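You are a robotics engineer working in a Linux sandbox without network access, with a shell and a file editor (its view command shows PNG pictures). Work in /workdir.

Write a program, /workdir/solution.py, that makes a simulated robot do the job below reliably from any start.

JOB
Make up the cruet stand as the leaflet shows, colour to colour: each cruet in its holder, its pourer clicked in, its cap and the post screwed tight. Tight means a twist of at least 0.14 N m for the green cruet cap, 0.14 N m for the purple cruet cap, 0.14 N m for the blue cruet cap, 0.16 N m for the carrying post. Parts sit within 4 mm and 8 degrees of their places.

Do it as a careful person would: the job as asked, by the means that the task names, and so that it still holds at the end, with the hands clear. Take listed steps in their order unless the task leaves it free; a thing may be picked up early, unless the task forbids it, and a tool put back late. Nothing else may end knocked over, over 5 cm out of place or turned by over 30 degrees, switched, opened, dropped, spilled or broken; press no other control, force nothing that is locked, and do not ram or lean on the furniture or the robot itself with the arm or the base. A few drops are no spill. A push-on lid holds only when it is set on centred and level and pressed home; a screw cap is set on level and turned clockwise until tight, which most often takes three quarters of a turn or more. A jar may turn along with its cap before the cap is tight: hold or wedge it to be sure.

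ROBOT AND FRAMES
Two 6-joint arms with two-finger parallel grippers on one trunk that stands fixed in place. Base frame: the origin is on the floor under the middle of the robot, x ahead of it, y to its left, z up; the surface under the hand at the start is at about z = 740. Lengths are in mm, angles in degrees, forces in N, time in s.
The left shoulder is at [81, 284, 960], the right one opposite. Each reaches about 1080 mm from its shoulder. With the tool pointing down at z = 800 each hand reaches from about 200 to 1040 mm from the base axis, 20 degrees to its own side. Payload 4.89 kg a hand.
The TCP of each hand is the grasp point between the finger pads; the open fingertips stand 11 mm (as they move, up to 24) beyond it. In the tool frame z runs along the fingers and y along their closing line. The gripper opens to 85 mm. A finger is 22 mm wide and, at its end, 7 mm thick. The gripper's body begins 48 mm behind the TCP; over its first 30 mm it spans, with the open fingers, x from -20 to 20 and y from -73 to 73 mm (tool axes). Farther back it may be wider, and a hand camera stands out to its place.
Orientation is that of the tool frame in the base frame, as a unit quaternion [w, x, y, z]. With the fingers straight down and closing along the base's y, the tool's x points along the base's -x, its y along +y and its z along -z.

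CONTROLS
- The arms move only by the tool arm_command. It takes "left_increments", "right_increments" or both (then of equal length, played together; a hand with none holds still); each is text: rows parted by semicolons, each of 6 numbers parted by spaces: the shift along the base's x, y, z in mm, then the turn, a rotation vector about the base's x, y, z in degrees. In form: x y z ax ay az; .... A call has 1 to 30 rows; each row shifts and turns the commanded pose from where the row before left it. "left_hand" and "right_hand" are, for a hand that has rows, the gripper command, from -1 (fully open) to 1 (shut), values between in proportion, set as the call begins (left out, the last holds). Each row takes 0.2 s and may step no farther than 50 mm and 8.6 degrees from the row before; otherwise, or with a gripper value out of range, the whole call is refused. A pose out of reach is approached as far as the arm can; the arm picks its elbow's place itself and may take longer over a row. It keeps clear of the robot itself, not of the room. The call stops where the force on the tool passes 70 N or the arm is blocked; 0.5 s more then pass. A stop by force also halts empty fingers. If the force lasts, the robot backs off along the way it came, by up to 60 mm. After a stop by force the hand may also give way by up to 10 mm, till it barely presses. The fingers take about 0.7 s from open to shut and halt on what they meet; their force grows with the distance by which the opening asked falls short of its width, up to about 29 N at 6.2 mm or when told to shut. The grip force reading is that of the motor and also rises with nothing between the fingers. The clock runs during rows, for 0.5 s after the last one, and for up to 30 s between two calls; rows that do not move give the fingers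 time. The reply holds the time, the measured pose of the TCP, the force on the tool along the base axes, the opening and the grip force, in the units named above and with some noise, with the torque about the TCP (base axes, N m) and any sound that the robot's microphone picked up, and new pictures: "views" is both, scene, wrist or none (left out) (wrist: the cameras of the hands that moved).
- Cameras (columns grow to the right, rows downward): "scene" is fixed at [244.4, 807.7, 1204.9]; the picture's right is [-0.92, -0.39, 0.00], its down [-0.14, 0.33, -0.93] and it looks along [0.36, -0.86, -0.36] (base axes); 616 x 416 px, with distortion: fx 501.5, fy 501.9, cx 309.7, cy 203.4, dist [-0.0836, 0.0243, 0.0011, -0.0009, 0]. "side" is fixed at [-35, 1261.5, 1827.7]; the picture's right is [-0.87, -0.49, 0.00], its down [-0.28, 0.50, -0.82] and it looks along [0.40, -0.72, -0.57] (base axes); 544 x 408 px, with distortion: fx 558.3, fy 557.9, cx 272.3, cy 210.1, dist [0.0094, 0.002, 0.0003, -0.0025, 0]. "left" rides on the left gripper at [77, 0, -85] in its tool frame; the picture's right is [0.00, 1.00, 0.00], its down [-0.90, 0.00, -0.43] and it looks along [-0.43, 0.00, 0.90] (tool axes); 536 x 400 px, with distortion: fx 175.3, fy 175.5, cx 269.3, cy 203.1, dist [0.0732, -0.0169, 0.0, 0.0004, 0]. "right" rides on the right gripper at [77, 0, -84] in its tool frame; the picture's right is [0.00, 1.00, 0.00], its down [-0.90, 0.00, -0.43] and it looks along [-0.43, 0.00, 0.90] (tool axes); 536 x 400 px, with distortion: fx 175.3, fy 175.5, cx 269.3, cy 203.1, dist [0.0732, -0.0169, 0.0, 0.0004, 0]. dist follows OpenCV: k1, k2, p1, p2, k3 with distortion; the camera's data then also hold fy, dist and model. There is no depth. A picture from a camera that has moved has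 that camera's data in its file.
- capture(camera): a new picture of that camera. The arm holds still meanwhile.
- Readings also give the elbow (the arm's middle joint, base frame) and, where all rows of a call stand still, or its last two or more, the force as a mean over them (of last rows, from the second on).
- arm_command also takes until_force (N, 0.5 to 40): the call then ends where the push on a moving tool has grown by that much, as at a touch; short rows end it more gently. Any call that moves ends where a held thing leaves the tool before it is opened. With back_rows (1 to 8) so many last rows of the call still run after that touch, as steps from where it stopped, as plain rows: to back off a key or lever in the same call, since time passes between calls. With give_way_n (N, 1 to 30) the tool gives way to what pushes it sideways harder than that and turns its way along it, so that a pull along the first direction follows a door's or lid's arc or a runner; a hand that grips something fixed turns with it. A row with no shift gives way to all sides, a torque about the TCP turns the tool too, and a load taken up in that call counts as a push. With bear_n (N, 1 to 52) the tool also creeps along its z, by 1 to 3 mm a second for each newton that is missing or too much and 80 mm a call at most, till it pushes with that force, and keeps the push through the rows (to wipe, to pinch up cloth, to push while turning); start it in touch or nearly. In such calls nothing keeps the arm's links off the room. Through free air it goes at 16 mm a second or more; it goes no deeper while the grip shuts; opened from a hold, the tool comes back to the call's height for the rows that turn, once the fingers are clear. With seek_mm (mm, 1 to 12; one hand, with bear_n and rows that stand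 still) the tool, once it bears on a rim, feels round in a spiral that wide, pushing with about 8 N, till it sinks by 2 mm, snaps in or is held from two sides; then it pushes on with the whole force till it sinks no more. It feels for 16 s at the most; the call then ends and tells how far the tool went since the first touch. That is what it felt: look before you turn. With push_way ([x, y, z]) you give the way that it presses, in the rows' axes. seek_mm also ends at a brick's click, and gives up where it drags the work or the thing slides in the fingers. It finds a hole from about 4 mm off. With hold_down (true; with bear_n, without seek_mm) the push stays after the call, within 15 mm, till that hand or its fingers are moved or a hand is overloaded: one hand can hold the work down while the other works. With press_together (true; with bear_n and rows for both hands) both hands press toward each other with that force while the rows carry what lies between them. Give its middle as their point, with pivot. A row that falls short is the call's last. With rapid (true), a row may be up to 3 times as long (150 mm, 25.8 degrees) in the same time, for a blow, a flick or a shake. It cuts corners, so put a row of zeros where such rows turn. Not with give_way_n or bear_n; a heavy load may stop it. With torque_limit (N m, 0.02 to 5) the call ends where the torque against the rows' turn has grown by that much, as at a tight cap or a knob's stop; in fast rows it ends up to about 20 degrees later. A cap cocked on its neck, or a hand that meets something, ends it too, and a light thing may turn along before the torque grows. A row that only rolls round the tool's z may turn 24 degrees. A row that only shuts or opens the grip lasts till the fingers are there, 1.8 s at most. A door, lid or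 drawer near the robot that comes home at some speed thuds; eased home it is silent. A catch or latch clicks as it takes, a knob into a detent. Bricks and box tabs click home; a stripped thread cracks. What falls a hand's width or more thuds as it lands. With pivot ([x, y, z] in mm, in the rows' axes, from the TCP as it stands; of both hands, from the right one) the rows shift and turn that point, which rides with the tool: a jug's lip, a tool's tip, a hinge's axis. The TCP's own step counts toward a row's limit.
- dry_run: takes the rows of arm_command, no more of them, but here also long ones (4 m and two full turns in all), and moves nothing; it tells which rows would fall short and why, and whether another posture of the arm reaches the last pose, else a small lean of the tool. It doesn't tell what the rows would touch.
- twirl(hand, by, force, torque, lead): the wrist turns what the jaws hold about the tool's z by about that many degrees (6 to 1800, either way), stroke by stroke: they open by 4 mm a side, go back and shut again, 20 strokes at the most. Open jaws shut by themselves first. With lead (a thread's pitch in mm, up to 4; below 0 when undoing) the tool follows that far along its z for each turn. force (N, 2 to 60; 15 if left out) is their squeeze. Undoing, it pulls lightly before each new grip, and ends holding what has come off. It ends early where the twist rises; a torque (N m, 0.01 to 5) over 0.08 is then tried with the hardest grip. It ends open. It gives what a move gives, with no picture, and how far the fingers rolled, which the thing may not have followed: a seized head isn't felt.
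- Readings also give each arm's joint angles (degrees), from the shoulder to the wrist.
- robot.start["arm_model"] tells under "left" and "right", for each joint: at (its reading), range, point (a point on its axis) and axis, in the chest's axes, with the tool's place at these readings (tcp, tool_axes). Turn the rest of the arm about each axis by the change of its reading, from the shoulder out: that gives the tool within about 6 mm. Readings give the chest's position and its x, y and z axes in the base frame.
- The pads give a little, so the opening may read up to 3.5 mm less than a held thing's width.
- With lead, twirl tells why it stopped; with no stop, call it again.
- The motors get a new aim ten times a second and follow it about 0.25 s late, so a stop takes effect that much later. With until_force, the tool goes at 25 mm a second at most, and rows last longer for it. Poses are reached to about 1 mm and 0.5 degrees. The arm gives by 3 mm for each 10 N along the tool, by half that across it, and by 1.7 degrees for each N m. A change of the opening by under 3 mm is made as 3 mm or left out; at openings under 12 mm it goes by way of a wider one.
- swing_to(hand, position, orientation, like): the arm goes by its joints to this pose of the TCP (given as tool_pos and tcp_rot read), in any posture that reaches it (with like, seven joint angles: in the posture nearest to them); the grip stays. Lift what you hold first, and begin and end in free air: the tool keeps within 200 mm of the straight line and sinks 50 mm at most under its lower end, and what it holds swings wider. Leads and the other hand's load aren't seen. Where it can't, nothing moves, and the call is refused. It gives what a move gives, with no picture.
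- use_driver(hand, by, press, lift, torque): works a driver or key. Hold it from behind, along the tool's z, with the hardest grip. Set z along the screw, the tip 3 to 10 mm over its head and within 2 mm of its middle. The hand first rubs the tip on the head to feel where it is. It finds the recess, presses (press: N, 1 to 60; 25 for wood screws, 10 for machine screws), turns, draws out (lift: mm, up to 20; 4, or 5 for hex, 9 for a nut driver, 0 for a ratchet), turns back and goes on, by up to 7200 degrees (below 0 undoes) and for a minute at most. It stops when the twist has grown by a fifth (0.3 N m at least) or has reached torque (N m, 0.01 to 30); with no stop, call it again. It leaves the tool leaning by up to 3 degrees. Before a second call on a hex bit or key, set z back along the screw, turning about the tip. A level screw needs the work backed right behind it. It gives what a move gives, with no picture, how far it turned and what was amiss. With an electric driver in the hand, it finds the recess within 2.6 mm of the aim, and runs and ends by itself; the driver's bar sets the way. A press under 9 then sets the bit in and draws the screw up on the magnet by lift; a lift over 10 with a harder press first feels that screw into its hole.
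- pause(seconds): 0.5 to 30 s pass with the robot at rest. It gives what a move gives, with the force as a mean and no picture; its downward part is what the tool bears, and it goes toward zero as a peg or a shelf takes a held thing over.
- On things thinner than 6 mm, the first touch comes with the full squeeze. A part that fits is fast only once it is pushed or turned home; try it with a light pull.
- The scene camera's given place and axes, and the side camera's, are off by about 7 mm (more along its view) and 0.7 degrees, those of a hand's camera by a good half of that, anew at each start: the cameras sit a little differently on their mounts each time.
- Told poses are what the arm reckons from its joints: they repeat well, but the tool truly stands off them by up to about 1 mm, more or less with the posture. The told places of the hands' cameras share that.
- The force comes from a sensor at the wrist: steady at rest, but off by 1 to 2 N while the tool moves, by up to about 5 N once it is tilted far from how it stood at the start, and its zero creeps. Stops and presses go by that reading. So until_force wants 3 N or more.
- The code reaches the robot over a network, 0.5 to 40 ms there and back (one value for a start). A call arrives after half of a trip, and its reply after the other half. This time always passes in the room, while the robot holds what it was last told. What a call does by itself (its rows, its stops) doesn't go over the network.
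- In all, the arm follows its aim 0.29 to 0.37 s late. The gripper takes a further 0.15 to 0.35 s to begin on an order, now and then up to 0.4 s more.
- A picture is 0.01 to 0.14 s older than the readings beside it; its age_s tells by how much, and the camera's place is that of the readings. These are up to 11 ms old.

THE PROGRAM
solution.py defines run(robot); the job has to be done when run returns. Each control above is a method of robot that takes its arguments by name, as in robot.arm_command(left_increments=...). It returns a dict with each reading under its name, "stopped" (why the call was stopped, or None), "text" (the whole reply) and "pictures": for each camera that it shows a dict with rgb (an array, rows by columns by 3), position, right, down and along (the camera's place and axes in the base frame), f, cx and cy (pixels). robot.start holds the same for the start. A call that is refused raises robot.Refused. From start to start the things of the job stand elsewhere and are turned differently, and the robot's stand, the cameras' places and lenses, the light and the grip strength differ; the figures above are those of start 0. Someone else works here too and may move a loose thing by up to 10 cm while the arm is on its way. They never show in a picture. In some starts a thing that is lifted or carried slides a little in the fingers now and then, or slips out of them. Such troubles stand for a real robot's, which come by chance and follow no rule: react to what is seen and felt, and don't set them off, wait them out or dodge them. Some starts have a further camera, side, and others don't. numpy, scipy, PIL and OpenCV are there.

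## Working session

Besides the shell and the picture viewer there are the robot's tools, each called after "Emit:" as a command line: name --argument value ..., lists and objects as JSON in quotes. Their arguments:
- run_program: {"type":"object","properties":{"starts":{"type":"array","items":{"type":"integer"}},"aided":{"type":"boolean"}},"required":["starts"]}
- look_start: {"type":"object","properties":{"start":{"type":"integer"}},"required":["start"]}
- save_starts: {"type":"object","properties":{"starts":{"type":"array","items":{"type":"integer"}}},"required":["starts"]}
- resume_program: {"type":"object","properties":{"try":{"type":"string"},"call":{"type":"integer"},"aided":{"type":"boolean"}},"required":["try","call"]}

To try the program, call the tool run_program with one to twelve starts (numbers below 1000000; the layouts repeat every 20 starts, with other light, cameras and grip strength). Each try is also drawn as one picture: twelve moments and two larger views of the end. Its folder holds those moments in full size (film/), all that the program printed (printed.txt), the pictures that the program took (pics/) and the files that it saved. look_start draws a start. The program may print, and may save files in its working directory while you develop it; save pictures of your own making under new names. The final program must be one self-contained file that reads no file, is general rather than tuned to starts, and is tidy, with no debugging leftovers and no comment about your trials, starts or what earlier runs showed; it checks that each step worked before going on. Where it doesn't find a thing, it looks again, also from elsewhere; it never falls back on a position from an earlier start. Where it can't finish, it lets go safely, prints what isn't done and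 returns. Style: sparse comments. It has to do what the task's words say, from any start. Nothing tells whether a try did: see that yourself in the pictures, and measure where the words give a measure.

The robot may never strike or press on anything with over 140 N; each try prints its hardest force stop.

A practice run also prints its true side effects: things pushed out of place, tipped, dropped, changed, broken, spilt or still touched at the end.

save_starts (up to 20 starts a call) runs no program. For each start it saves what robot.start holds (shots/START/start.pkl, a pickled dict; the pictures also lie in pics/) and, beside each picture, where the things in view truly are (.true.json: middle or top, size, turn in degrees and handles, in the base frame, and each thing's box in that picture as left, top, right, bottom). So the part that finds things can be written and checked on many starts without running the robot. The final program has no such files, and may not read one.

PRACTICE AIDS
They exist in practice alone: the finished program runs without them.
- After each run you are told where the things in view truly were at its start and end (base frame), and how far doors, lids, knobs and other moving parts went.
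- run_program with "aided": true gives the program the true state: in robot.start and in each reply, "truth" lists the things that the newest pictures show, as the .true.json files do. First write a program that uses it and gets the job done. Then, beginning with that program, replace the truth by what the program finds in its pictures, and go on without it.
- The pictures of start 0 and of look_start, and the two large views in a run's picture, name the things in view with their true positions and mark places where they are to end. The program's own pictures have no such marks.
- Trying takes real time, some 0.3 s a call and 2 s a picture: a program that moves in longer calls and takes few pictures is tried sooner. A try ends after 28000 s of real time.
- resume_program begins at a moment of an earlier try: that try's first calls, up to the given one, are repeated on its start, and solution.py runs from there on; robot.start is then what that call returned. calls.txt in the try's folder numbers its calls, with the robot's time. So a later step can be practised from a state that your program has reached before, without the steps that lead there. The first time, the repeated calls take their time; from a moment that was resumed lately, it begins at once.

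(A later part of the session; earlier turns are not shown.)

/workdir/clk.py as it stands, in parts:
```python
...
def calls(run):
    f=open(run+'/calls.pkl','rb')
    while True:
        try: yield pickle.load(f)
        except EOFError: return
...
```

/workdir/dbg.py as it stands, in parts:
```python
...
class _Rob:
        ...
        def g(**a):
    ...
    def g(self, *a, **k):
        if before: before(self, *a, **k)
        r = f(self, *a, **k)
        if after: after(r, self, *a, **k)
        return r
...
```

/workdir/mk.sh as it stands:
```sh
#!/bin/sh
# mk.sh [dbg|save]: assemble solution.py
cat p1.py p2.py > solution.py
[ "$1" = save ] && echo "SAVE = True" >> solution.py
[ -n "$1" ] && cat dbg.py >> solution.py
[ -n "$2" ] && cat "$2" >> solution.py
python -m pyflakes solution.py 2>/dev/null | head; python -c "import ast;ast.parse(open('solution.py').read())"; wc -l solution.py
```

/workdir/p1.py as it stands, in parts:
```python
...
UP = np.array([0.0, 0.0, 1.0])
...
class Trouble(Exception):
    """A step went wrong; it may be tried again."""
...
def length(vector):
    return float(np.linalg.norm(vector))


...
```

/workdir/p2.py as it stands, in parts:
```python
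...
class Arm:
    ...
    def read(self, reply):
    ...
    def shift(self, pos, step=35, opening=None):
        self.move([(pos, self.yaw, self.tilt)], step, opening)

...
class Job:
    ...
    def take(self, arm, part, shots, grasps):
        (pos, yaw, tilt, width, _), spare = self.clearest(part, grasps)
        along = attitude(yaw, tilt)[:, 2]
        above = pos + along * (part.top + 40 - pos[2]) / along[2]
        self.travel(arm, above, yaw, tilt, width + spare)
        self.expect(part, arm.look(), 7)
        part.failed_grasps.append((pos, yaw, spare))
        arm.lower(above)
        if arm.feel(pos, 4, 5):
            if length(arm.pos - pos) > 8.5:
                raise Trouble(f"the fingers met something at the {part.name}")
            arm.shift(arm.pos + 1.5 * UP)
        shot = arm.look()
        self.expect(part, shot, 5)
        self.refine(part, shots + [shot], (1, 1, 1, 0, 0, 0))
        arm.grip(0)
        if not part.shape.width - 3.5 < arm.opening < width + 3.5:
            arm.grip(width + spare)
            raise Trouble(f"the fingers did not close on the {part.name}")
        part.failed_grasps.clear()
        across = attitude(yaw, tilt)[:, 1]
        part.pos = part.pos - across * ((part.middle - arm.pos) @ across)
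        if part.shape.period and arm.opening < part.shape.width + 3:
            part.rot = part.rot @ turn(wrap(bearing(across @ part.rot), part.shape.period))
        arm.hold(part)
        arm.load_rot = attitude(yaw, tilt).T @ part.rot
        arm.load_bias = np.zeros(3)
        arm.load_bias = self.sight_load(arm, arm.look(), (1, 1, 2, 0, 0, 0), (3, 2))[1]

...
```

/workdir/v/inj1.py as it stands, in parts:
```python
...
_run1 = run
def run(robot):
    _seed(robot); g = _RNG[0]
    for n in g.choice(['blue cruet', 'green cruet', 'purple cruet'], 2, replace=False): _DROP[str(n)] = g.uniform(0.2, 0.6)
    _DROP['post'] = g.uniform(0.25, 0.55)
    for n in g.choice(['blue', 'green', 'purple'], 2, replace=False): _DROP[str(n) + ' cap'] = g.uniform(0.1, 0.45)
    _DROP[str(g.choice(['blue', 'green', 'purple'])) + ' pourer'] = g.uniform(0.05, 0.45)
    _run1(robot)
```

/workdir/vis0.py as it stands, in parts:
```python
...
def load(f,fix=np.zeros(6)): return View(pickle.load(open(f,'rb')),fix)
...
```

Emit:
run_program --starts '[329,349,369,389,321,326,328,335]' --aided true

```text
start 329: the program ran to its end; ended at 229 s after 120 calls; force stops 0; side effects: none; picture: runs/024_start329/film.png
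truly, at the start (base frame, mm): cruet stand middle [642.0, -115.0, 758.0], turned -4.0 degrees; light soy cruet middle [672.0, 77.0, 800.0], turned -90.0 degrees; dark soy cruet middle [672.0, 177.0, 800.0], turned -90.0 degrees; vinegar cruet middle [772.0, 77.0, 800.0], turned -90.0 degrees; green pourer middle [655.0, -297.0, 758.0], turned 90.0 degrees; green cruet cap middle [750.0, -365.0, 764.0], turned 90.0 degrees; purple pourer middle [655.0, -365.0, 758.0], turned 90.0 degrees; purple cruet cap middle [750.0, -433.0, 764.0], turned 90.0 degrees; blue pourer middle [619.0, -447.0, 755.0], turned 126.0 degrees; blue cruet cap middle [750.0, -297.0, 764.0], turned 90.0 degrees; carrying post middle [777.0, 182.0, 839.0], turned 90.0 degrees; orange tray middle [705.0, -365.0, 747.0], turned -90.0 degrees; cream tray middle [722.0, 127.0, 752.0], turned -90.0 degrees
truly, at the end (base frame, mm): cruet stand middle [642.0, -115.0, 758.0], turned -4.0 degrees; light soy cruet middle [672.0, 77.0, 800.0], turned -90.0 degrees; dark soy cruet middle [672.0, 177.0, 800.0], turned -90.0 degrees; vinegar cruet middle [772.0, 77.0, 800.0], turned -90.0 degrees; green pourer middle [660.0, -293.0, 758.0], turned 90.0 degrees; green cruet cap middle [755.0, -361.0, 764.0], turned 90.0 degrees; purple pourer middle [660.0, -361.0, 758.0], turned 90.0 degrees; purple cruet cap middle [755.0, -429.0, 764.0], turned 90.0 degrees; blue pourer middle [434.0, -149.0, 755.0], turned 124.0 degrees; blue cruet cap middle [755.0, -293.0, 764.0], turned 90.0 degrees; carrying post middle [777.0, 182.0, 839.0], turned 90.0 degrees; orange tray middle [710.0, -361.0, 747.0], turned -90.0 degrees
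the blue pourer left the fingers
Not done: blue cruet, green cruet, purple cruet, post, blue cap, green cap, purple cap, blue pourer, green pourer, purple pourer

start 349: the program ran to its end; ended at 245 s after 130 calls; force stops 0; side effects: none; picture: runs/024_start349/film.png
truly, at the start (base frame, mm): cruet stand middle [642.0, -114.0, 758.0], turned -4.0 degrees; light soy cruet middle [672.0, 77.0, 800.0], turned -90.0 degrees; dark soy cruet middle [672.0, 177.0, 800.0], turned -90.0 degrees; vinegar cruet middle [772.0, 77.0, 800.0], turned -90.0 degrees; green pourer middle [655.0, -297.0, 758.0], turned 90.0 degrees; green cruet cap middle [750.0, -365.0, 764.0], turned 90.0 degrees; purple pourer middle [655.0, -365.0, 758.0], turned 90.0 degrees; purple cruet cap middle [750.0, -433.0, 764.0], turned 90.0 degrees; blue pourer middle [620.0, -447.0, 755.0], turned 126.0 degrees; blue cruet cap middle [750.0, -297.0, 764.0], turned 90.0 degrees; carrying post middle [777.0, 182.0, 839.0], turned 90.0 degrees; orange tray middle [705.0, -365.0, 747.0], turned -90.0 degrees; cream tray middle [722.0, 127.0, 752.0], turned -90.0 degrees
truly, at the end (base frame, mm): cruet stand middle [642.0, -114.0, 758.0], turned -4.0 degrees; light soy cruet middle [672.0, 77.0, 800.0], turned -90.0 degrees; dark soy cruet middle [672.0, 177.0, 800.0], turned -90.0 degrees; vinegar cruet middle [772.0, 77.0, 800.0], turned -90.0 degrees; green pourer middle [658.0, -294.0, 758.0], turned 90.0 degrees; green cruet cap middle [753.0, -363.0, 764.0], turned 90.0 degrees; purple pourer middle [658.0, -363.0, 758.0], turned 90.0 degrees; purple cruet cap middle [753.0, -431.0, 764.0], turned 90.0 degrees; blue pourer middle [433.0, -149.0, 755.0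], turned 115.0 degrees; blue cruet cap middle [753.0, -295.0, 764.0], turned 90.0 degrees; carrying post middle [777.0, 182.0, 839.0], turned 90.0 degrees; orange tray middle [708.0, -363.0, 747.0], turned -90.0 degrees
the blue pourer left the fingers
Not done: blue cruet, green cruet, purple cruet, post, blue cap, green cap, purple cap, blue pourer, green pourer, purple pourer

start 369: the program ran to its end; ended at 182 s after 96 calls; force stops 0; side effects: none; picture: runs/024_start369/film.png
truly, at the start (base frame, mm): cruet stand middle [642.0, -114.0, 758.0], turned -4.0 degrees; light soy cruet middle [672.0, 77.0, 800.0], turned -90.0 degrees; dark soy cruet middle [672.0, 177.0, 800.0], turned -90.0 degrees; vinegar cruet middle [772.0, 77.0, 800.0], turned -90.0 degrees; green pourer middle [655.0, -297.0, 758.0], turned 90.0 degrees; green cruet cap middle [750.0, -365.0, 764.0], turned 90.0 degrees; purple pourer middle [655.0, -365.0, 758.0], turned 90.0 degrees; purple cruet cap middle [750.0, -433.0, 764.0], turned 90.0 degrees; blue pourer middle [620.0, -447.0, 755.0], turned 126.0 degrees; blue cruet cap middle [750.0, -297.0, 764.0], turned 90.0 degrees; carrying post middle [777.0, 182.0, 839.0], turned 90.0 degrees; orange tray middle [705.0, -365.0, 747.0], turned -90.0 degrees; cream tray middle [722.0, 127.0, 752.0], turned -90.0 degrees
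truly, at the end (base frame, mm): cruet stand middle [642.0, -114.0, 758.0], turned -4.0 degrees; light soy cruet middle [672.0, 77.0, 800.0], turned -90.0 degrees; dark soy cruet middle [672.0, 177.0, 800.0], turned -90.0 degrees; vinegar cruet middle [772.0, 77.0, 800.0], turned -90.0 degrees; green pourer middle [660.0, -293.0, 758.0], turned 90.0 degrees; green cruet cap middle [755.0, -361.0, 764.0], turned 90.0 degrees; purple pourer middle [660.0, -361.0, 758.0], turned 90.0 degrees; purple cruet cap middle [755.0, -429.0, 764.0], turned 90.0 degrees; blue pourer middle [433.0, -148.0, 755.0], turned 84.0 degrees; blue cruet cap middle [755.0, -293.0, 764.0], turned 90.0 degrees; carrying post middle [777.0, 182.0, 839.0], turned 90.0 degrees; orange tray middle [710.0, -361.0, 747.0], turned -90.0 degrees
Not done: blue cruet, green cruet, purple cruet, post, blue cap, green cap, purple cap, blue pourer, green pourer, purple pourer

start 389: the program ran to its end; ended at 179 s after 96 calls; force stops 0; side effects: none; picture: runs/024_start389/film.png
truly, at the start (base frame, mm): cruet stand middle [642.0, -114.0, 758.0], turned -4.0 degrees; light soy cruet middle [672.0, 77.0, 800.0], turned -90.0 degrees; dark soy cruet middle [672.0, 177.0, 800.0], turned -90.0 degrees; vinegar cruet middle [772.0, 77.0, 800.0], turned -90.0 degrees; green pourer middle [655.0, -297.0, 758.0], turned 90.0 degrees; green cruet cap middle [750.0, -365.0, 764.0], turned 90.0 degrees; purple pourer middle [655.0, -365.0, 758.0], turned 90.0 degrees; purple cruet cap middle [750.0, -433.0, 764.0], turned 90.0 degrees; blue pourer middle [620.0, -447.0, 755.0], turned 126.0 degrees; blue cruet cap middle [750.0, -297.0, 764.0], turned 90.0 degrees; carrying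 post middle [777.0, 182.0, 839.0], turned 90.0 degrees; cream tray middle [722.0, 127.0, 752.0], turned -90.0 degrees; orange tray middle [705.0, -365.0, 747.0], turned -90.0 degrees; leaflet middle [972.0, -54.0, 873.0], turned -89.0 degrees
truly, at the end (base frame, mm): cruet stand middle [642.0, -114.0, 758.0], turned -4.0 degrees; light soy cruet middle [672.0, 77.0, 800.0], turned -90.0 degrees; dark soy cruet middle [672.0, 177.0, 800.0], turned -90.0 degrees; vinegar cruet middle [772.0, 77.0, 800.0], turned -90.0 degrees; green pourer middle [660.0, -293.0, 758.0], turned 90.0 degrees; green cruet cap middle [755.0, -361.0, 764.0], turned 90.0 degrees; purple pourer middle [660.0, -361.0, 758.0], turned 90.0 degrees; purple cruet cap middle [755.0, -429.0, 764.0], turned 90.0 degrees; blue pourer middle [433.0, -150.0, 755.0], turned 85.0 degrees; blue cruet cap middle [755.0, -293.0, 764.0], turned 90.0 degrees; carrying post middle [777.0, 182.0, 839.0], turned 90.0 degrees; orange tray middle [710.0, -361.0, 747.0], turned -90.0 degrees
Not done: blue cruet, green cruet, purple cruet, post, blue cap, green cap, purple cap, blue pourer, green pourer, purple pourer

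start 321: the program ran to its end; ended at 238 s after 122 calls; force stops 0; side effects: none; picture: runs/024_start321/film.png
truly, at the start (base frame, mm): cruet stand middle [619.0, -10.0, 758.0], turned -90.0 degrees; light soy cruet middle [606.0, 230.0, 800.0], turned -108.0 degrees; dark soy cruet middle [636.0, 325.0, 800.0], turned -108.0 degrees; vinegar cruet middle [701.0, 200.0, 800.0], turned -108.0 degrees; green pourer middle [605.0, -197.0, 758.0], turned 90.0 degrees; green cruet cap middle [700.0, -265.0, 764.0], turned 90.0 degrees; purple pourer middle [605.0, -265.0, 758.0], turned 90.0 degrees; purple cruet cap middle [700.0, -333.0, 764.0], turned 90.0 degrees; blue pourer middle [563.0, -286.0, 755.0], turned -70.0 degrees; blue cruet cap middle [700.0, -197.0, 764.0], turned 90.0 degrees; carrying post middle [738.0, 298.0, 839.0], turned 72.0 degrees; cream tray middle [669.0, 263.0, 752.0], turned -108.0 degrees; orange tray middle [655.0, -265.0, 747.0], turned -90.0 degrees; leaflet middle [930.0, -15.0, 873.0], turned -90.0 degrees
truly, at the end (base frame, mm): cruet stand middle [619.0, -10.0, 758.0], turned -90.0 degrees; light soy cruet middle [606.0, 230.0, 800.0], turned -108.0 degrees; dark soy cruet middle [636.0, 325.0, 800.0], turned -108.0 degrees; vinegar cruet middle [701.0, 200.0, 800.0], turned -108.0 degrees; green pourer middle [605.0, -197.0, 758.0], turned 90.0 degrees; green cruet cap middle [700.0, -265.0, 764.0], turned 90.0 degrees; purple pourer middle [605.0, -265.0, 758.0], turned 90.0 degrees; purple cruet cap middle [700.0, -333.0, 764.0], turned 90.0 degrees; blue pourer middle [410.0, 147.0, 755.0], turned -104.0 degrees; blue cruet cap middle [700.0, -197.0, 764.0], turned 90.0 degrees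; carrying post middle [738.0, 298.0, 839.0], turned 72.0 degrees; orange tray middle [655.0, -265.0, 747.0], turned -90.0 degrees; cream tray middle [669.0, 263.0, 752.0], turned -108.0 degrees
Not done: blue cruet, green cruet, purple cruet, post, blue cap, green cap, purple cap, blue pourer, green pourer, purple pourer

start 326: the program ran to its end; ended at 244 s after 126 calls; force stops 0; side effects: none; picture: runs/024_start326/film.png
truly, at the start (base frame, mm): cruet stand middle [651.0, 19.0, 758.0], turned -91.0 degrees; light soy cruet middle [551.0, 254.0, 800.0], turned -94.0 degrees; dark soy cruet middle [559.0, 354.0, 800.0], turned -94.0 degrees; vinegar cruet middle [651.0, 246.0, 800.0], turned -94.0 degrees; green pourer middle [574.0, -153.0, 758.0], turned 93.0 degrees; green cruet cap middle [672.0, -216.0, 764.0], turned 93.0 degrees; purple pourer middle [578.0, -221.0, 758.0], turned 93.0 degrees; purple cruet cap middle [676.0, -284.0, 764.0], turned 93.0 degrees; blue pourer middle [548.0, -304.0, 755.0], turned 52.0 degrees; blue cruet cap middle [669.0, -149.0, 764.0], turned 93.0 degrees; carrying post middle [664.0, 351.0, 839.0], turned 86.0 degrees; orange tray middle [627.0, -219.0, 747.0], turned -87.0 degrees; cream tray middle [605.0, 300.0, 752.0], turned -94.0 degrees
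truly, at the end (base frame, mm): cruet stand middle [651.0, 19.0, 758.0], turned -91.0 degrees; light soy cruet middle [551.0, 254.0, 800.0], turned -94.0 degrees; dark soy cruet middle [559.0, 354.0, 800.0], turned -94.0 degrees; vinegar cruet middle [651.0, 246.0, 800.0], turned -94.0 degrees; green pourer middle [574.0, -153.0, 758.0], turned 93.0 degrees; green cruet cap middle [672.0, -216.0, 764.0], turned 93.0 degrees; purple pourer middle [578.0, -221.0, 758.0], turned 93.0 degrees; purple cruet cap middle [676.0, -284.0, 764.0], turned 93.0 degrees; blue pourer middle [411.0, 150.0, 755.0], turned -124.0 degrees; blue cruet cap middle [669.0, -149.0, 764.0], turned 93.0 degrees; carrying post middle [664.0, 351.0, 839.0], turned 86.0 degrees; cream tray middle [605.0, 300.0, 752.0], turned -94.0 degrees; orange tray middle [627.0, -219.0, 747.0], turned -87.0 degrees
Not done: blue cruet, green cruet, purple cruet, post, blue cap, green cap, purple cap, blue pourer, green pourer, purple pourer

start 328: the program ran to its end; ended at 235 s after 121 calls; force stops 0; side effects: none; picture: runs/024_start328/film.png
truly, at the start (base frame, mm): cruet stand middle [741.0, -61.0, 758.0], turned -102.0 degrees; light soy cruet middle [663.0, 148.0, 800.0], turned -95.0 degrees; dark soy cruet middle [671.0, 248.0, 800.0], turned -95.0 degrees; vinegar cruet middle [763.0, 140.0, 800.0], turned -95.0 degrees; green pourer middle [655.0, -247.0, 758.0], turned 90.0 degrees; green cruet cap middle [750.0, -315.0, 764.0], turned 90.0 degrees; purple pourer middle [655.0, -315.0, 758.0], turned 90.0 degrees; purple cruet cap middle [750.0, -383.0, 764.0], turned 90.0 degrees; blue pourer middle [668.0, -447.0, 751.0], turned -23.0 degrees;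 blue cruet cap middle [750.0, -247.0, 764.0], turned 90.0 degrees; carrying post middle [776.0, 245.0, 839.0], turned 85.0 degrees; orange tray middle [705.0, -315.0, 747.0], turned -90.0 degrees; cream tray middle [717.0, 194.0, 752.0], turned -95.0 degrees
truly, at the end (base frame, mm): cruet stand middle [741.0, -61.0, 758.0], turned -102.0 degrees; light soy cruet middle [663.0, 148.0, 800.0], turned -95.0 degrees; dark soy cruet middle [671.0, 248.0, 800.0], turned -95.0 degrees; vinegar cruet middle [763.0, 140.0, 800.0], turned -95.0 degrees; green pourer middle [655.0, -247.0, 758.0], turned 90.0 degrees; green cruet cap middle [750.0, -315.0, 764.0], turned 90.0 degrees; purple pourer middle [655.0, -315.0, 758.0], turned 90.0 degrees; purple cruet cap middle [750.0, -383.0, 764.0], turned 90.0 degrees; blue pourer middle [531.0, 149.0, 755.0], turned -88.0 degrees; blue cruet cap middle [750.0, -247.0, 764.0], turned 90.0 degrees; carrying post middle [776.0, 245.0, 839.0], turned 85.0 degrees; orange tray middle [705.0, -315.0, 747.0], turned -90.0 degrees
Not done: blue cruet, green cruet, purple cruet, post, blue cap, green cap, purple cap, blue pourer, green pourer, purple pourer

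start 335: the program ran to its end; ended at 183 s after 96 calls; force stops 0; side effects: none; picture: runs/024_start335/film.png
truly, at the start (base frame, mm): cruet stand middle [581.0, 2.0, 758.0], turned -90.0 degrees; light soy cruet middle [565.0, 201.0, 800.0], turned -92.0 degrees; dark soy cruet middle [569.0, 301.0, 800.0], turned -92.0 degrees; vinegar cruet middle [665.0, 197.0, 800.0], turned -92.0 degrees; green pourer middle [566.0, -193.0, 758.0], turned 82.0 degrees; green cruet cap middle [651.0, -274.0, 764.0], turned 82.0 degrees; purple pourer middle [556.0, -261.0, 758.0], turned 82.0 degrees; purple cruet cap middle [641.0, -341.0, 764.0], turned 82.0 degrees; blue pourer middle [527.0, -316.0, 755.0], turned 55.0 degrees; blue cruet cap middle [660.0, -206.0, 764.0], turned 82.0 degrees; carrying post middle [674.0, 302.0, 839.0], turned 88.0 degrees; cream tray middle [617.0, 249.0, 752.0], turned -92.0 degrees; orange tray middle [606.0, -268.0, 747.0], turned -98.0 degrees; leaflet middle [845.0, 32.0, 873.0], turned -90.0 degrees
truly, at the end (base frame, mm): cruet stand middle [581.0, 2.0, 758.0], turned -90.0 degrees; light soy cruet middle [565.0, 201.0, 800.0], turned -92.0 degrees; dark soy cruet middle [569.0, 301.0, 800.0], turned -92.0 degrees; vinegar cruet middle [665.0, 197.0, 800.0], turned -92.0 degrees; green pourer middle [566.0, -193.0, 758.0], turned 82.0 degrees; green cruet cap middle [651.0, -274.0, 764.0], turned 82.0 degrees; purple pourer middle [556.0, -261.0, 758.0], turned 82.0 degrees; purple cruet cap middle [641.0, -341.0, 764.0], turned 82.0 degrees; blue pourer middle [411.0, -147.0, 755.0], turned 68.0 degrees; blue cruet cap middle [660.0, -206.0, 764.0], turned 82.0 degrees; carrying post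 middle [674.0, 302.0, 839.0], turned 88.0 degrees; orange tray middle [606.0, -268.0, 747.0], turned -98.0 degrees; cream tray middle [617.0, 249.0, 752.0], turned -92.0 degrees
Not done: blue cruet, green cruet, purple cruet, post, blue cap, green cap, purple cap, blue pourer, green pourer, purple pourer
```

```bash
cd /workdir && for d in runs/024_*; do echo "== $d"; grep -E "feel|took|TROUBLE|TRUTH (blue pourer|orange)|heard" $d/log.txt | cut -c1-125 | head -8; done
```

```text
== runs/024_start321
 123.4   feel False at [ 563.7 -287.7  780.3] from goal [-0.4 -0.1 -0.1] F [-0.3  0.   0.3]
 125.6   took blue pourer right yaw 18 tilt 0 w 22.4 load [-13.6  -0.1  25.5] call 60
 133.1   feel False at [ 409.6 -150.3  783.6] from goal [-0.3  0.1 -0.8] F [-0.1  0.   0.4]
 134.8   feel True at [ 409.3 -150.4  776.3] from goal [-0.6 -0.  59.9] F [0.1 0.  0.9]
 173.3   feel False at [ 406.8 -149.3  776. ] from goal [-0.2  0.8 -0.5] F [ 1.1 -0.1  0. ]
 174.8   took blue pourer left yaw 90 tilt 0 w 22.1 load [-12.4   0.1  25.7] call 86
 185.5   feel False at [409.9 150.5 784.2] from goal [-0.   1.3 -0.4] F [1.1 0.  0.2]
 187.2   feel True at [409.9 150.3 776.2] from goal [-0.   1.1 59.6] F [ 1.3 -0.4  1. ]
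== runs/024_start326
 127.0   feel False at [ 549.1 -302.9  779.8] from goal [ 0.7 -0.6 -0.6] F [ 0.2  0.2 -0.1]
 129.0   took blue pourer right yaw 52 tilt 0 w 21.9 load [-13.3   0.1  24.9] call 62
 136.3   feel False at [ 441.1 -150.   783.3] from goal [ 0.5  0.1 -0.3] F [-0.2  0.4  0.4]
 138.1   feel True at [ 441.4 -149.8  775.7] from goal [ 0.8  0.3 60.1] F [-0.1  0.3  0.4]
 179.0   feel False at [ 447.8 -149.9  776.8] from goal [ 1.3 -0.1  0.3] F [ 0.1  0.2 -0.3]
 180.6   took blue pourer left yaw -90 tilt 0 w 21.3 load [13.4  0.  25.7] call 90
 191.3   feel False at [411.  149.3 784.9] from goal [-0.  -0.9  0.5] F [-0.2  0.4  0.1]
 193.1   feel True at [411.  149.5 777.1] from goal [-0.  -0.7 60.7] F [-0.2  0.4  0.3]
== runs/024_start328
 125.0   feel False at [ 663.5 -452.8  775.7] from goal [-0.4  0.6 -0.9] F [ 0.4 -0.5  0. ]
 126.5   took blue pourer right yaw -114 tilt 0 w 28.8 load [ 6.4 14.5 24. ] call 60
 135.6   feel False at [ 507.8 -151.3  783. ] from goal [ 0.6  0.  -0.2] F [-0.3  0.  -0.2]
 137.1   feel True at [ 507.4 -151.3  775.8] from goal [ 0.2  0.  60.6] F [-0.9 -0.2  0.1]
 138.3    TRUTH blue pourer [500.0, -151.0, 752.0] -> [505.0, -151.0, 752.0] 90
 173.9   feel False at [ 505.7 -149.9  775.9] from goal [ 0.8 -0.  -0.3] F [-0.2  0.1 -0.1]
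 175.3   took blue pourer left yaw 88 tilt 0 w 22.0 load [-13.5   0.1  24.3] call 86
 185.6   feel False at [530.9 149.8 783.3] from goal [ 0.1 -0.5 -0.2] F [-0.6 -0.2 -0.5]
== runs/024_start329
 123.8   feel True at [ 617.6 -446.2  775.6] from goal [-0.1 -0.1  4.1] F [-0.3  0.2  0.8]
 126.2    TRUTH orange tray [705.0, -365.0, 747.0] -> [710.0, -361.0, 747.0] 0
 126.2   took blue pourer right yaw -54 tilt 0 w 22.9 load [12.8  0.1 23.5] call 61
 135.6   feel False at [ 432.1 -149.3  781.5] from goal [-0.1  0.3 -0.2] F [-0.1  0.1  0.1]
 137.3   feel True at [ 432.9 -149.1  773.5] from goal [ 0.7  0.5 59.8] F [-0.2  0.2  0.3]
 155.9   feel False at [ 431.1 -161.6  766.9] from goal [0.4 0.1 0.1] F [ 0.2  0.1 -1.9]
 157.5   took blue pourer right yaw 91 tilt 40 w 22.9 load [-8.6 -0.1 29.2] call 79
 168.3 TROUBLE the blue pourer left the fingers call 86
== runs/024_start335
 121.5   feel False at [ 526.6 -314.6  780.9] from goal [-0.2  0.1  0.2] F [ 0.5 -0.3  0.6]
 123.7   took blue pourer right yaw 56 tilt 0 w 21.6 load [-13.3  -0.1  26.2] call 60
 131.1   feel False at [ 410.2 -149.5  785.9] from goal [0.3 0.6 0.1] F [ 0.4  0.5 -0.4]
 132.9   feel True at [ 410.1 -149.4  777.2] from goal [ 0.2  0.7 59.4] F [0.2 0.4 0.5]
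 152.3   feel False at [ 413.5 -160.6  767.4] from goal [0.3 1.7 0.3] F [ 1.5  1.6 -1.9]
 154.4   took blue pourer right yaw 90 tilt 40 w 22.9 load [-7.4  0.1 28.2] call 79
 164.4   feel False at [ 410.5 -131.1  771.8] from goal [0.4 2.  0.1] F [-1.1 -1.9  1.2]
 166.0   feel True at [ 410.5 -130.8  764.7] from goal [ 0.4  2.3 61. ] F [-1.6 -2.1  0.7]
== runs/024_start349
 124.8   feel True at [ 617.8 -447.1  775.6] from goal [-0.6 -0.1  5. ] F [-0.6  0.   1.6]
 127.9   took blue pourer right yaw -52 tilt -0 w 22.7 load [12.1  0.1 24.6] call 61
 134.3    TRUTH blue pourer [506.0, -265.0, 752.0] -> [507.0, -267.0, 752.0] 90
 134.3 TROUBLE the blue pourer left the fingers call 64
 182.3   feel False at [ 507.1 -264.3  776. ] from goal [ 1.3  2.5 -0.2] F [0.  0.2 0.1]
 183.9   took blue pourer right yaw -75 tilt 0 w 22.1 load [11.1  0.1 25.2] call 92
 193.0   feel False at [ 432.2 -148.1  784.2] from goal [ 0.1 -0.2  0.6] F [-0.3  0.   0.4]
 194.8   feel True at [ 432.3 -147.7  776. ] from goal [ 0.2  0.2 60.4] F [-0.5 -0.5  0.7]
== runs/024_start369
 120.1   feel True at [ 619.8 -445.7  775.4] from goal [0.5 0.9 4.4] F [0.4 0.1 1.6]
 122.3    TRUTH orange tray [705.0, -365.0, 747.0] -> [710.0, -361.0, 747.0] 0
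 122.3   took blue pourer right yaw -53 tilt 0 w 22.8 load [12.2 -0.  23.8] call 61
 131.4   feel False at [ 432.9 -149.   783. ] from goal [ 0.1 -0.1  0.1] F [0.1 0.4 0. ]
 133.2   feel True at [ 433.2 -149.   773.6] from goal [ 0.4 -0.1 58.7] F [0.6 0.6 0.4]
 151.1   feel False at [ 434.9 -159.9  767.5] from goal [0.1 1.8 0.6] F [ 0.1 -0.1 -1.6]
 153.3   took blue pourer right yaw 91 tilt 40 w 22.8 load [-7.7 -0.1 27.9] call 79
 163.0   feel False at [ 432.4 -131.8  772.3] from goal [-0.3  1.9  1.1] F [1.5 0.6 1.7]
== runs/024_start389
 118.1   feel True at [ 619.9 -447.2  775.9] from goal [0.9 0.3 4.9] F [ 0.1 -0.7  1.7]
 120.6    TRUTH orange tray [705.0, -365.0, 747.0] -> [710.0, -361.0, 747.0] 0
 120.6   took blue pourer right yaw -53 tilt 0 w 22.8 load [12.7  0.  24.3] call 61
 129.6   feel False at [ 432.7 -150.6  782.8] from goal [-0.3 -1.1  0.2] F [ 0.4 -0.9  0.4]
 131.4   feel True at [ 432.8 -150.3  773.9] from goal [-0.2 -0.8 59.3] F [-0.3 -0.2  0.2]
 149.4   feel False at [ 434.5 -163.2  766.7] from goal [ 0.7 -0.7  0.1] F [-0.4  0.3  1.5]
 151.2   took blue pourer right yaw 91 tilt 40 w 22.8 load [-10.    0.   29.2] call 79
 160.8   feel False at [ 433.5 -135.   772.9] from goal [ 0.5 -0.9  0.1] F [ 0.6 -0.5 -0.2]
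```

```bash
cd /workdir && awk '$1>150 && $1<200' runs/024_start329/log.txt | cut -c1-160 | head -16; echo; awk '$1>124 && $1<140' runs/024_start349/log.txt | cut -c1-160; cat > t36.py <<'E'
import pickle,sys,numpy as np
np.set_printoptions(precision=1,suppress=True,linewidth=200)
d,a,b=sys.argv[1],int(sys.argv[2]),int(sys.argv[3]); f=open(f'runs/{d}/calls.pkl','rb')
try:
    while True:
        n,k,A,r,aims=pickle.load(f)
        if a<=n<=b:
            s='right' if 'right_increments' in A or A.get('hand')=='right' else 'left'
            print(n,k,'%.1f'%r['time_s'],len(A.get(s+'_increments','').split(';')),A.get(s+'_hand'),np.array(r[s+'_tool_pos']),'w',r[s+'_gripper_width'],'gf',r[s+'_grip_force'],'F',np.array(r[s+'_force']),(r.get('stopped') or '')[:70])
except EOFError: pass
E
python t36.py 024_start329 77 87; echo; python t36.py 024_start349 56 65; echo;  python t36.py 024_start369 56 64
```

```text
 153.0       fit blue pourer [22] q 0.81 moved [ 1.  -1.  -0.8] rot [0. 0. 0.] err [ 0.6 -1.4 -1. ] tilt 89/90
 155.9   feel False at [ 431.1 -161.6  766.9] from goal [0.4 0.1 0.1] F [ 0.2  0.1 -1.9]
 155.9       fit blue pourer [23] q 0.90 moved [ 1.3 -0.5 -1.6] rot [0. 0. 0.] err [ 0.9 -0.9 -1.9] tilt 89/90
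 155.9       fit blue pourer [20, 21, 23] q 0.85 moved [ 1.2 -0.3 -1.6] rot [0. 0. 0.] err [ 0.8 -0.7 -1.8] tilt 89/90
 157.5       fit-held blue pourer [24] q 0.61 moved [-0.1 -1.   0.3] rot [0. 0. 0.] err [ 0.9 -0.5 -1. ] tilt 89/90
 157.5   took blue pourer right yaw 91 tilt 40 w 22.9 load [-8.6 -0.1 29.2] call 79
 159.1       fit-held blue pourer [25] q 0.92 moved [ 0.1  0.  -0.1] rot [0. 0. 0.] err [ 0.1 -0.9 -1.4] tilt 90/90
 159.1       fit-held blue pourer [25] q 0.92 moved [ 0.1  0.  -0.1] rot [0. 0. 0.] err [ 0.1 -0.9 -1.4] tilt 90/90
 159.1       fit-held blue pourer [25] q 0.92 moved [ 0.2  0.  -0.3] rot [0.  0.9 0. ] err [ 0.1 -1.1 -1.4] tilt 89/90
 167.0     stopped: stopped in row 5 (right hand): the held thing left the tool; the commanded pose is now the measured one
 168.3 TROUBLE the blue pourer left the fingers call 86
 190.2     search blue pourer [26, 27, 28, 29] q 0.82 err [-0.5 -0.5 -0.9] tilt 64/64 cpu 1.1
 196.2       fit blue pourer [30] q 0.95 moved [ 0.2 -0.7 -0.2] rot [0. 0. 0.] err [-0.3 -1.2 -1.1] tilt 64/64
 199.2   feel False at [ 425.1 -173.9  766.8] from goal [0.2 0.4 0.3] F [ 0.  -0.5 -1.6]
 199.2       fit blue pourer [31] q 0.96 moved [ 0.4 -0.4 -0.1] rot [0. 0. 0.] err [-0.1 -1.  -1.1] tilt 64/64
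 199.2       fit blue pourer [26, 27, 28, 29, 31] q 0.86 moved [ 0.2 -0.1 -0.2] rot [0. 0. 0.] err [-0.2 -0.6 -1.1] tilt 64/64

 124.8   feel True at [ 617.8 -447.1  775.6] from goal [-0.6 -0.1  5. ] F [-0.6  0.   1.6]
 125.9       fit blue pourer [18] q 0.80 moved [1.8 1.7 0.6] rot [0. 0. 0.] err [-0.  -0.4  0.1] tilt 89/90
 125.9       fit blue pourer [15, 16, 18] q 0.55 moved [ 1.6  0.1 -1.2] rot [0. 0. 0.] err [-0.2 -2.  -1.7] tilt 89/90
 127.9    TRUTH green pourer [655.0, -297.0, 758.0] -> [658.0, -294.0, 758.0] 0
 127.9       fit-held blue pourer [19] q 0.66 moved [ 0.6 -0.4  0. ] rot [0. 0. 0.] err [ 0.4 -1.1 -2.7] tilt 89/89
 127.9   took blue pourer right yaw -52 tilt -0 w 22.7 load [12.1  0.1 24.6] call 61
 133.0     stopped: stopped in row 16 (right hand): the held thing left the tool; the commanded pose is now the measured one
 134.3    TRUTH blue pourer [506.0, -265.0, 752.0] -> [507.0, -267.0, 752.0] 90
 134.3 TROUBLE the blue pourer left the fingers call 64
78 arm_command 157.5 1 1.0 [ 431.  -161.6  766.9] w 22.9 gf 36.6 F [ 0.3  0.1 -1.7] 
80 arm_command 159.1 4 None [ 431.2 -161.9  805.5] w 22.9 gf 36.5 F [-0.1  0.3 -2.3] 
82 arm_command 160.3 2 None [ 431.1 -161.7  821. ] w 22.9 gf 36.9 F [ 0.   0.2 -2.4] 
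83 arm_command 164.0 15 None [ 432.8 -133.6  820.7] w 22.9 gf 36.7 F [-0.1 -0.2  1.2] 
84 arm_command 165.1 2 None [ 432.8 -133.5  815.4] w 22.9 gf 36.9 F [ 0.1 -0.1  1.3] 
85 arm_command 167.0 6 None [ 432.6 -133.7  779.5] w 0.0 gf 29.4 F [0.4 0.  1. ] stopped in row 5 (right hand): the held thing left the tool; the comma
86 arm_command 168.3 3 None [ 432.7 -133.6  779.4] w 0.0 gf 30.0 F [ 0.2 -0.1  1.2] 
87 arm_command 170.0 5 None [ 432.5 -114.4  800.3] w 0.0 gf 29.5 F [-0.1 -0.4  0.8] 

57 arm_command 124.8 9 None [ 617.8 -447.1  775.6] w 43.1 gf 0.0 F [-0.6  0.   1.6] stopped in row 9 (right hand): the force on the tool changed by as muc
58 arm_command 125.9 2 None [ 617.6 -447.4  777.4] w 43.1 gf 0.1 F [-0.6  0.   0.5] 
60 arm_command 127.9 1 1.0 [ 617.6 -447.4  777.9] w 22.7 gf 30.6 F [-0.8 -0.2  1.7] 
62 arm_command 129.3 3 None [ 617.5 -447.3  826. ] w 22.7 gf 30.9 F [ 0.   0.2 -0.5] 
63 arm_command 133.0 23 None [ 487.4 -237.   826.1] w 0.0 gf 25.4 F [-0.2 -0.5  0.4] stopped in row 16 (right hand): the held thing left the tool; the comm
64 arm_command 134.3 3 None [ 487.2 -236.8  826.1] w 0.0 gf 25.0 F [ 0.3 -0.5 -0.2] 
65 arm_command 135.9 5 None [ 487.  -236.6  856. ] w 0.0 gf 25.0 F [ 0.   0.  -0.2] 

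57 arm_command 120.1 9 None [ 619.8 -445.7  775.4] w 43.0 gf 0.0 F [0.4 0.1 1.6] stopped in row 9 (right hand): the force on the tool changed by as muc
58 arm_command 121.1 2 None [ 619.8 -445.4  776.4] w 43.0 gf 0.0 F [-0.1  0.   0.4] 
60 arm_command 122.3 1 1.0 [ 619.6 -445.9  777.5] w 22.8 gf 38.1 F [-0.2 -0.1  2.1] 
62 arm_command 123.7 3 None [ 619.4 -445.4  825. ] w 22.8 gf 37.7 F [ 0.3  0.4 -0.2] 
63 arm_command 128.9 23 None [ 433.6 -148.5  825.1] w 22.8 gf 38.4 F [ 0.3  0.  -0.1] 
64 arm_command 131.4 6 None [ 432.9 -149.   783. ] w 22.8 gf 38.0 F [0.1 0.4 0. ] 
```

```bash
cd /workdir && python - <<'E'
s=open('p2.py').read()
old="""            if length(arm.pos - pos) > 8.5:
                raise Trouble(f"the fingers met something at the {part.name}")
            arm.shift(arm.pos + 1.5 * UP)
"""
new="""            if length(arm.pos - pos) > 7:
                raise Trouble(f"the fingers met something at the {part.name}")
            arm.shift(arm.pos + 2.5 * UP)
"""
assert old in s; open('p2.py','w').write(s.replace(old,new))
s=open('v/inj1.py').read()
a=s.index("    for n in g.choice(['blue cruet'"); b=s.index("    _run1(robot)")
s=s[:a]+"""    C = ['blue', 'green', 'purple']
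    for k in g.choice(4, 2, replace=False):
        _DROP[[str(g.choice(C)) + ' cruet', str(g.choice(C)) + ' pourer', str(g.choice(C)) + ' cap', 'post'][k]] = g.uniform(0.6, 0.97)
"""+s[b:]
open('v/inj2.py','w').write(s)
E
./mk.sh save v/inj2.py
```

```text
1368 solution.py
```

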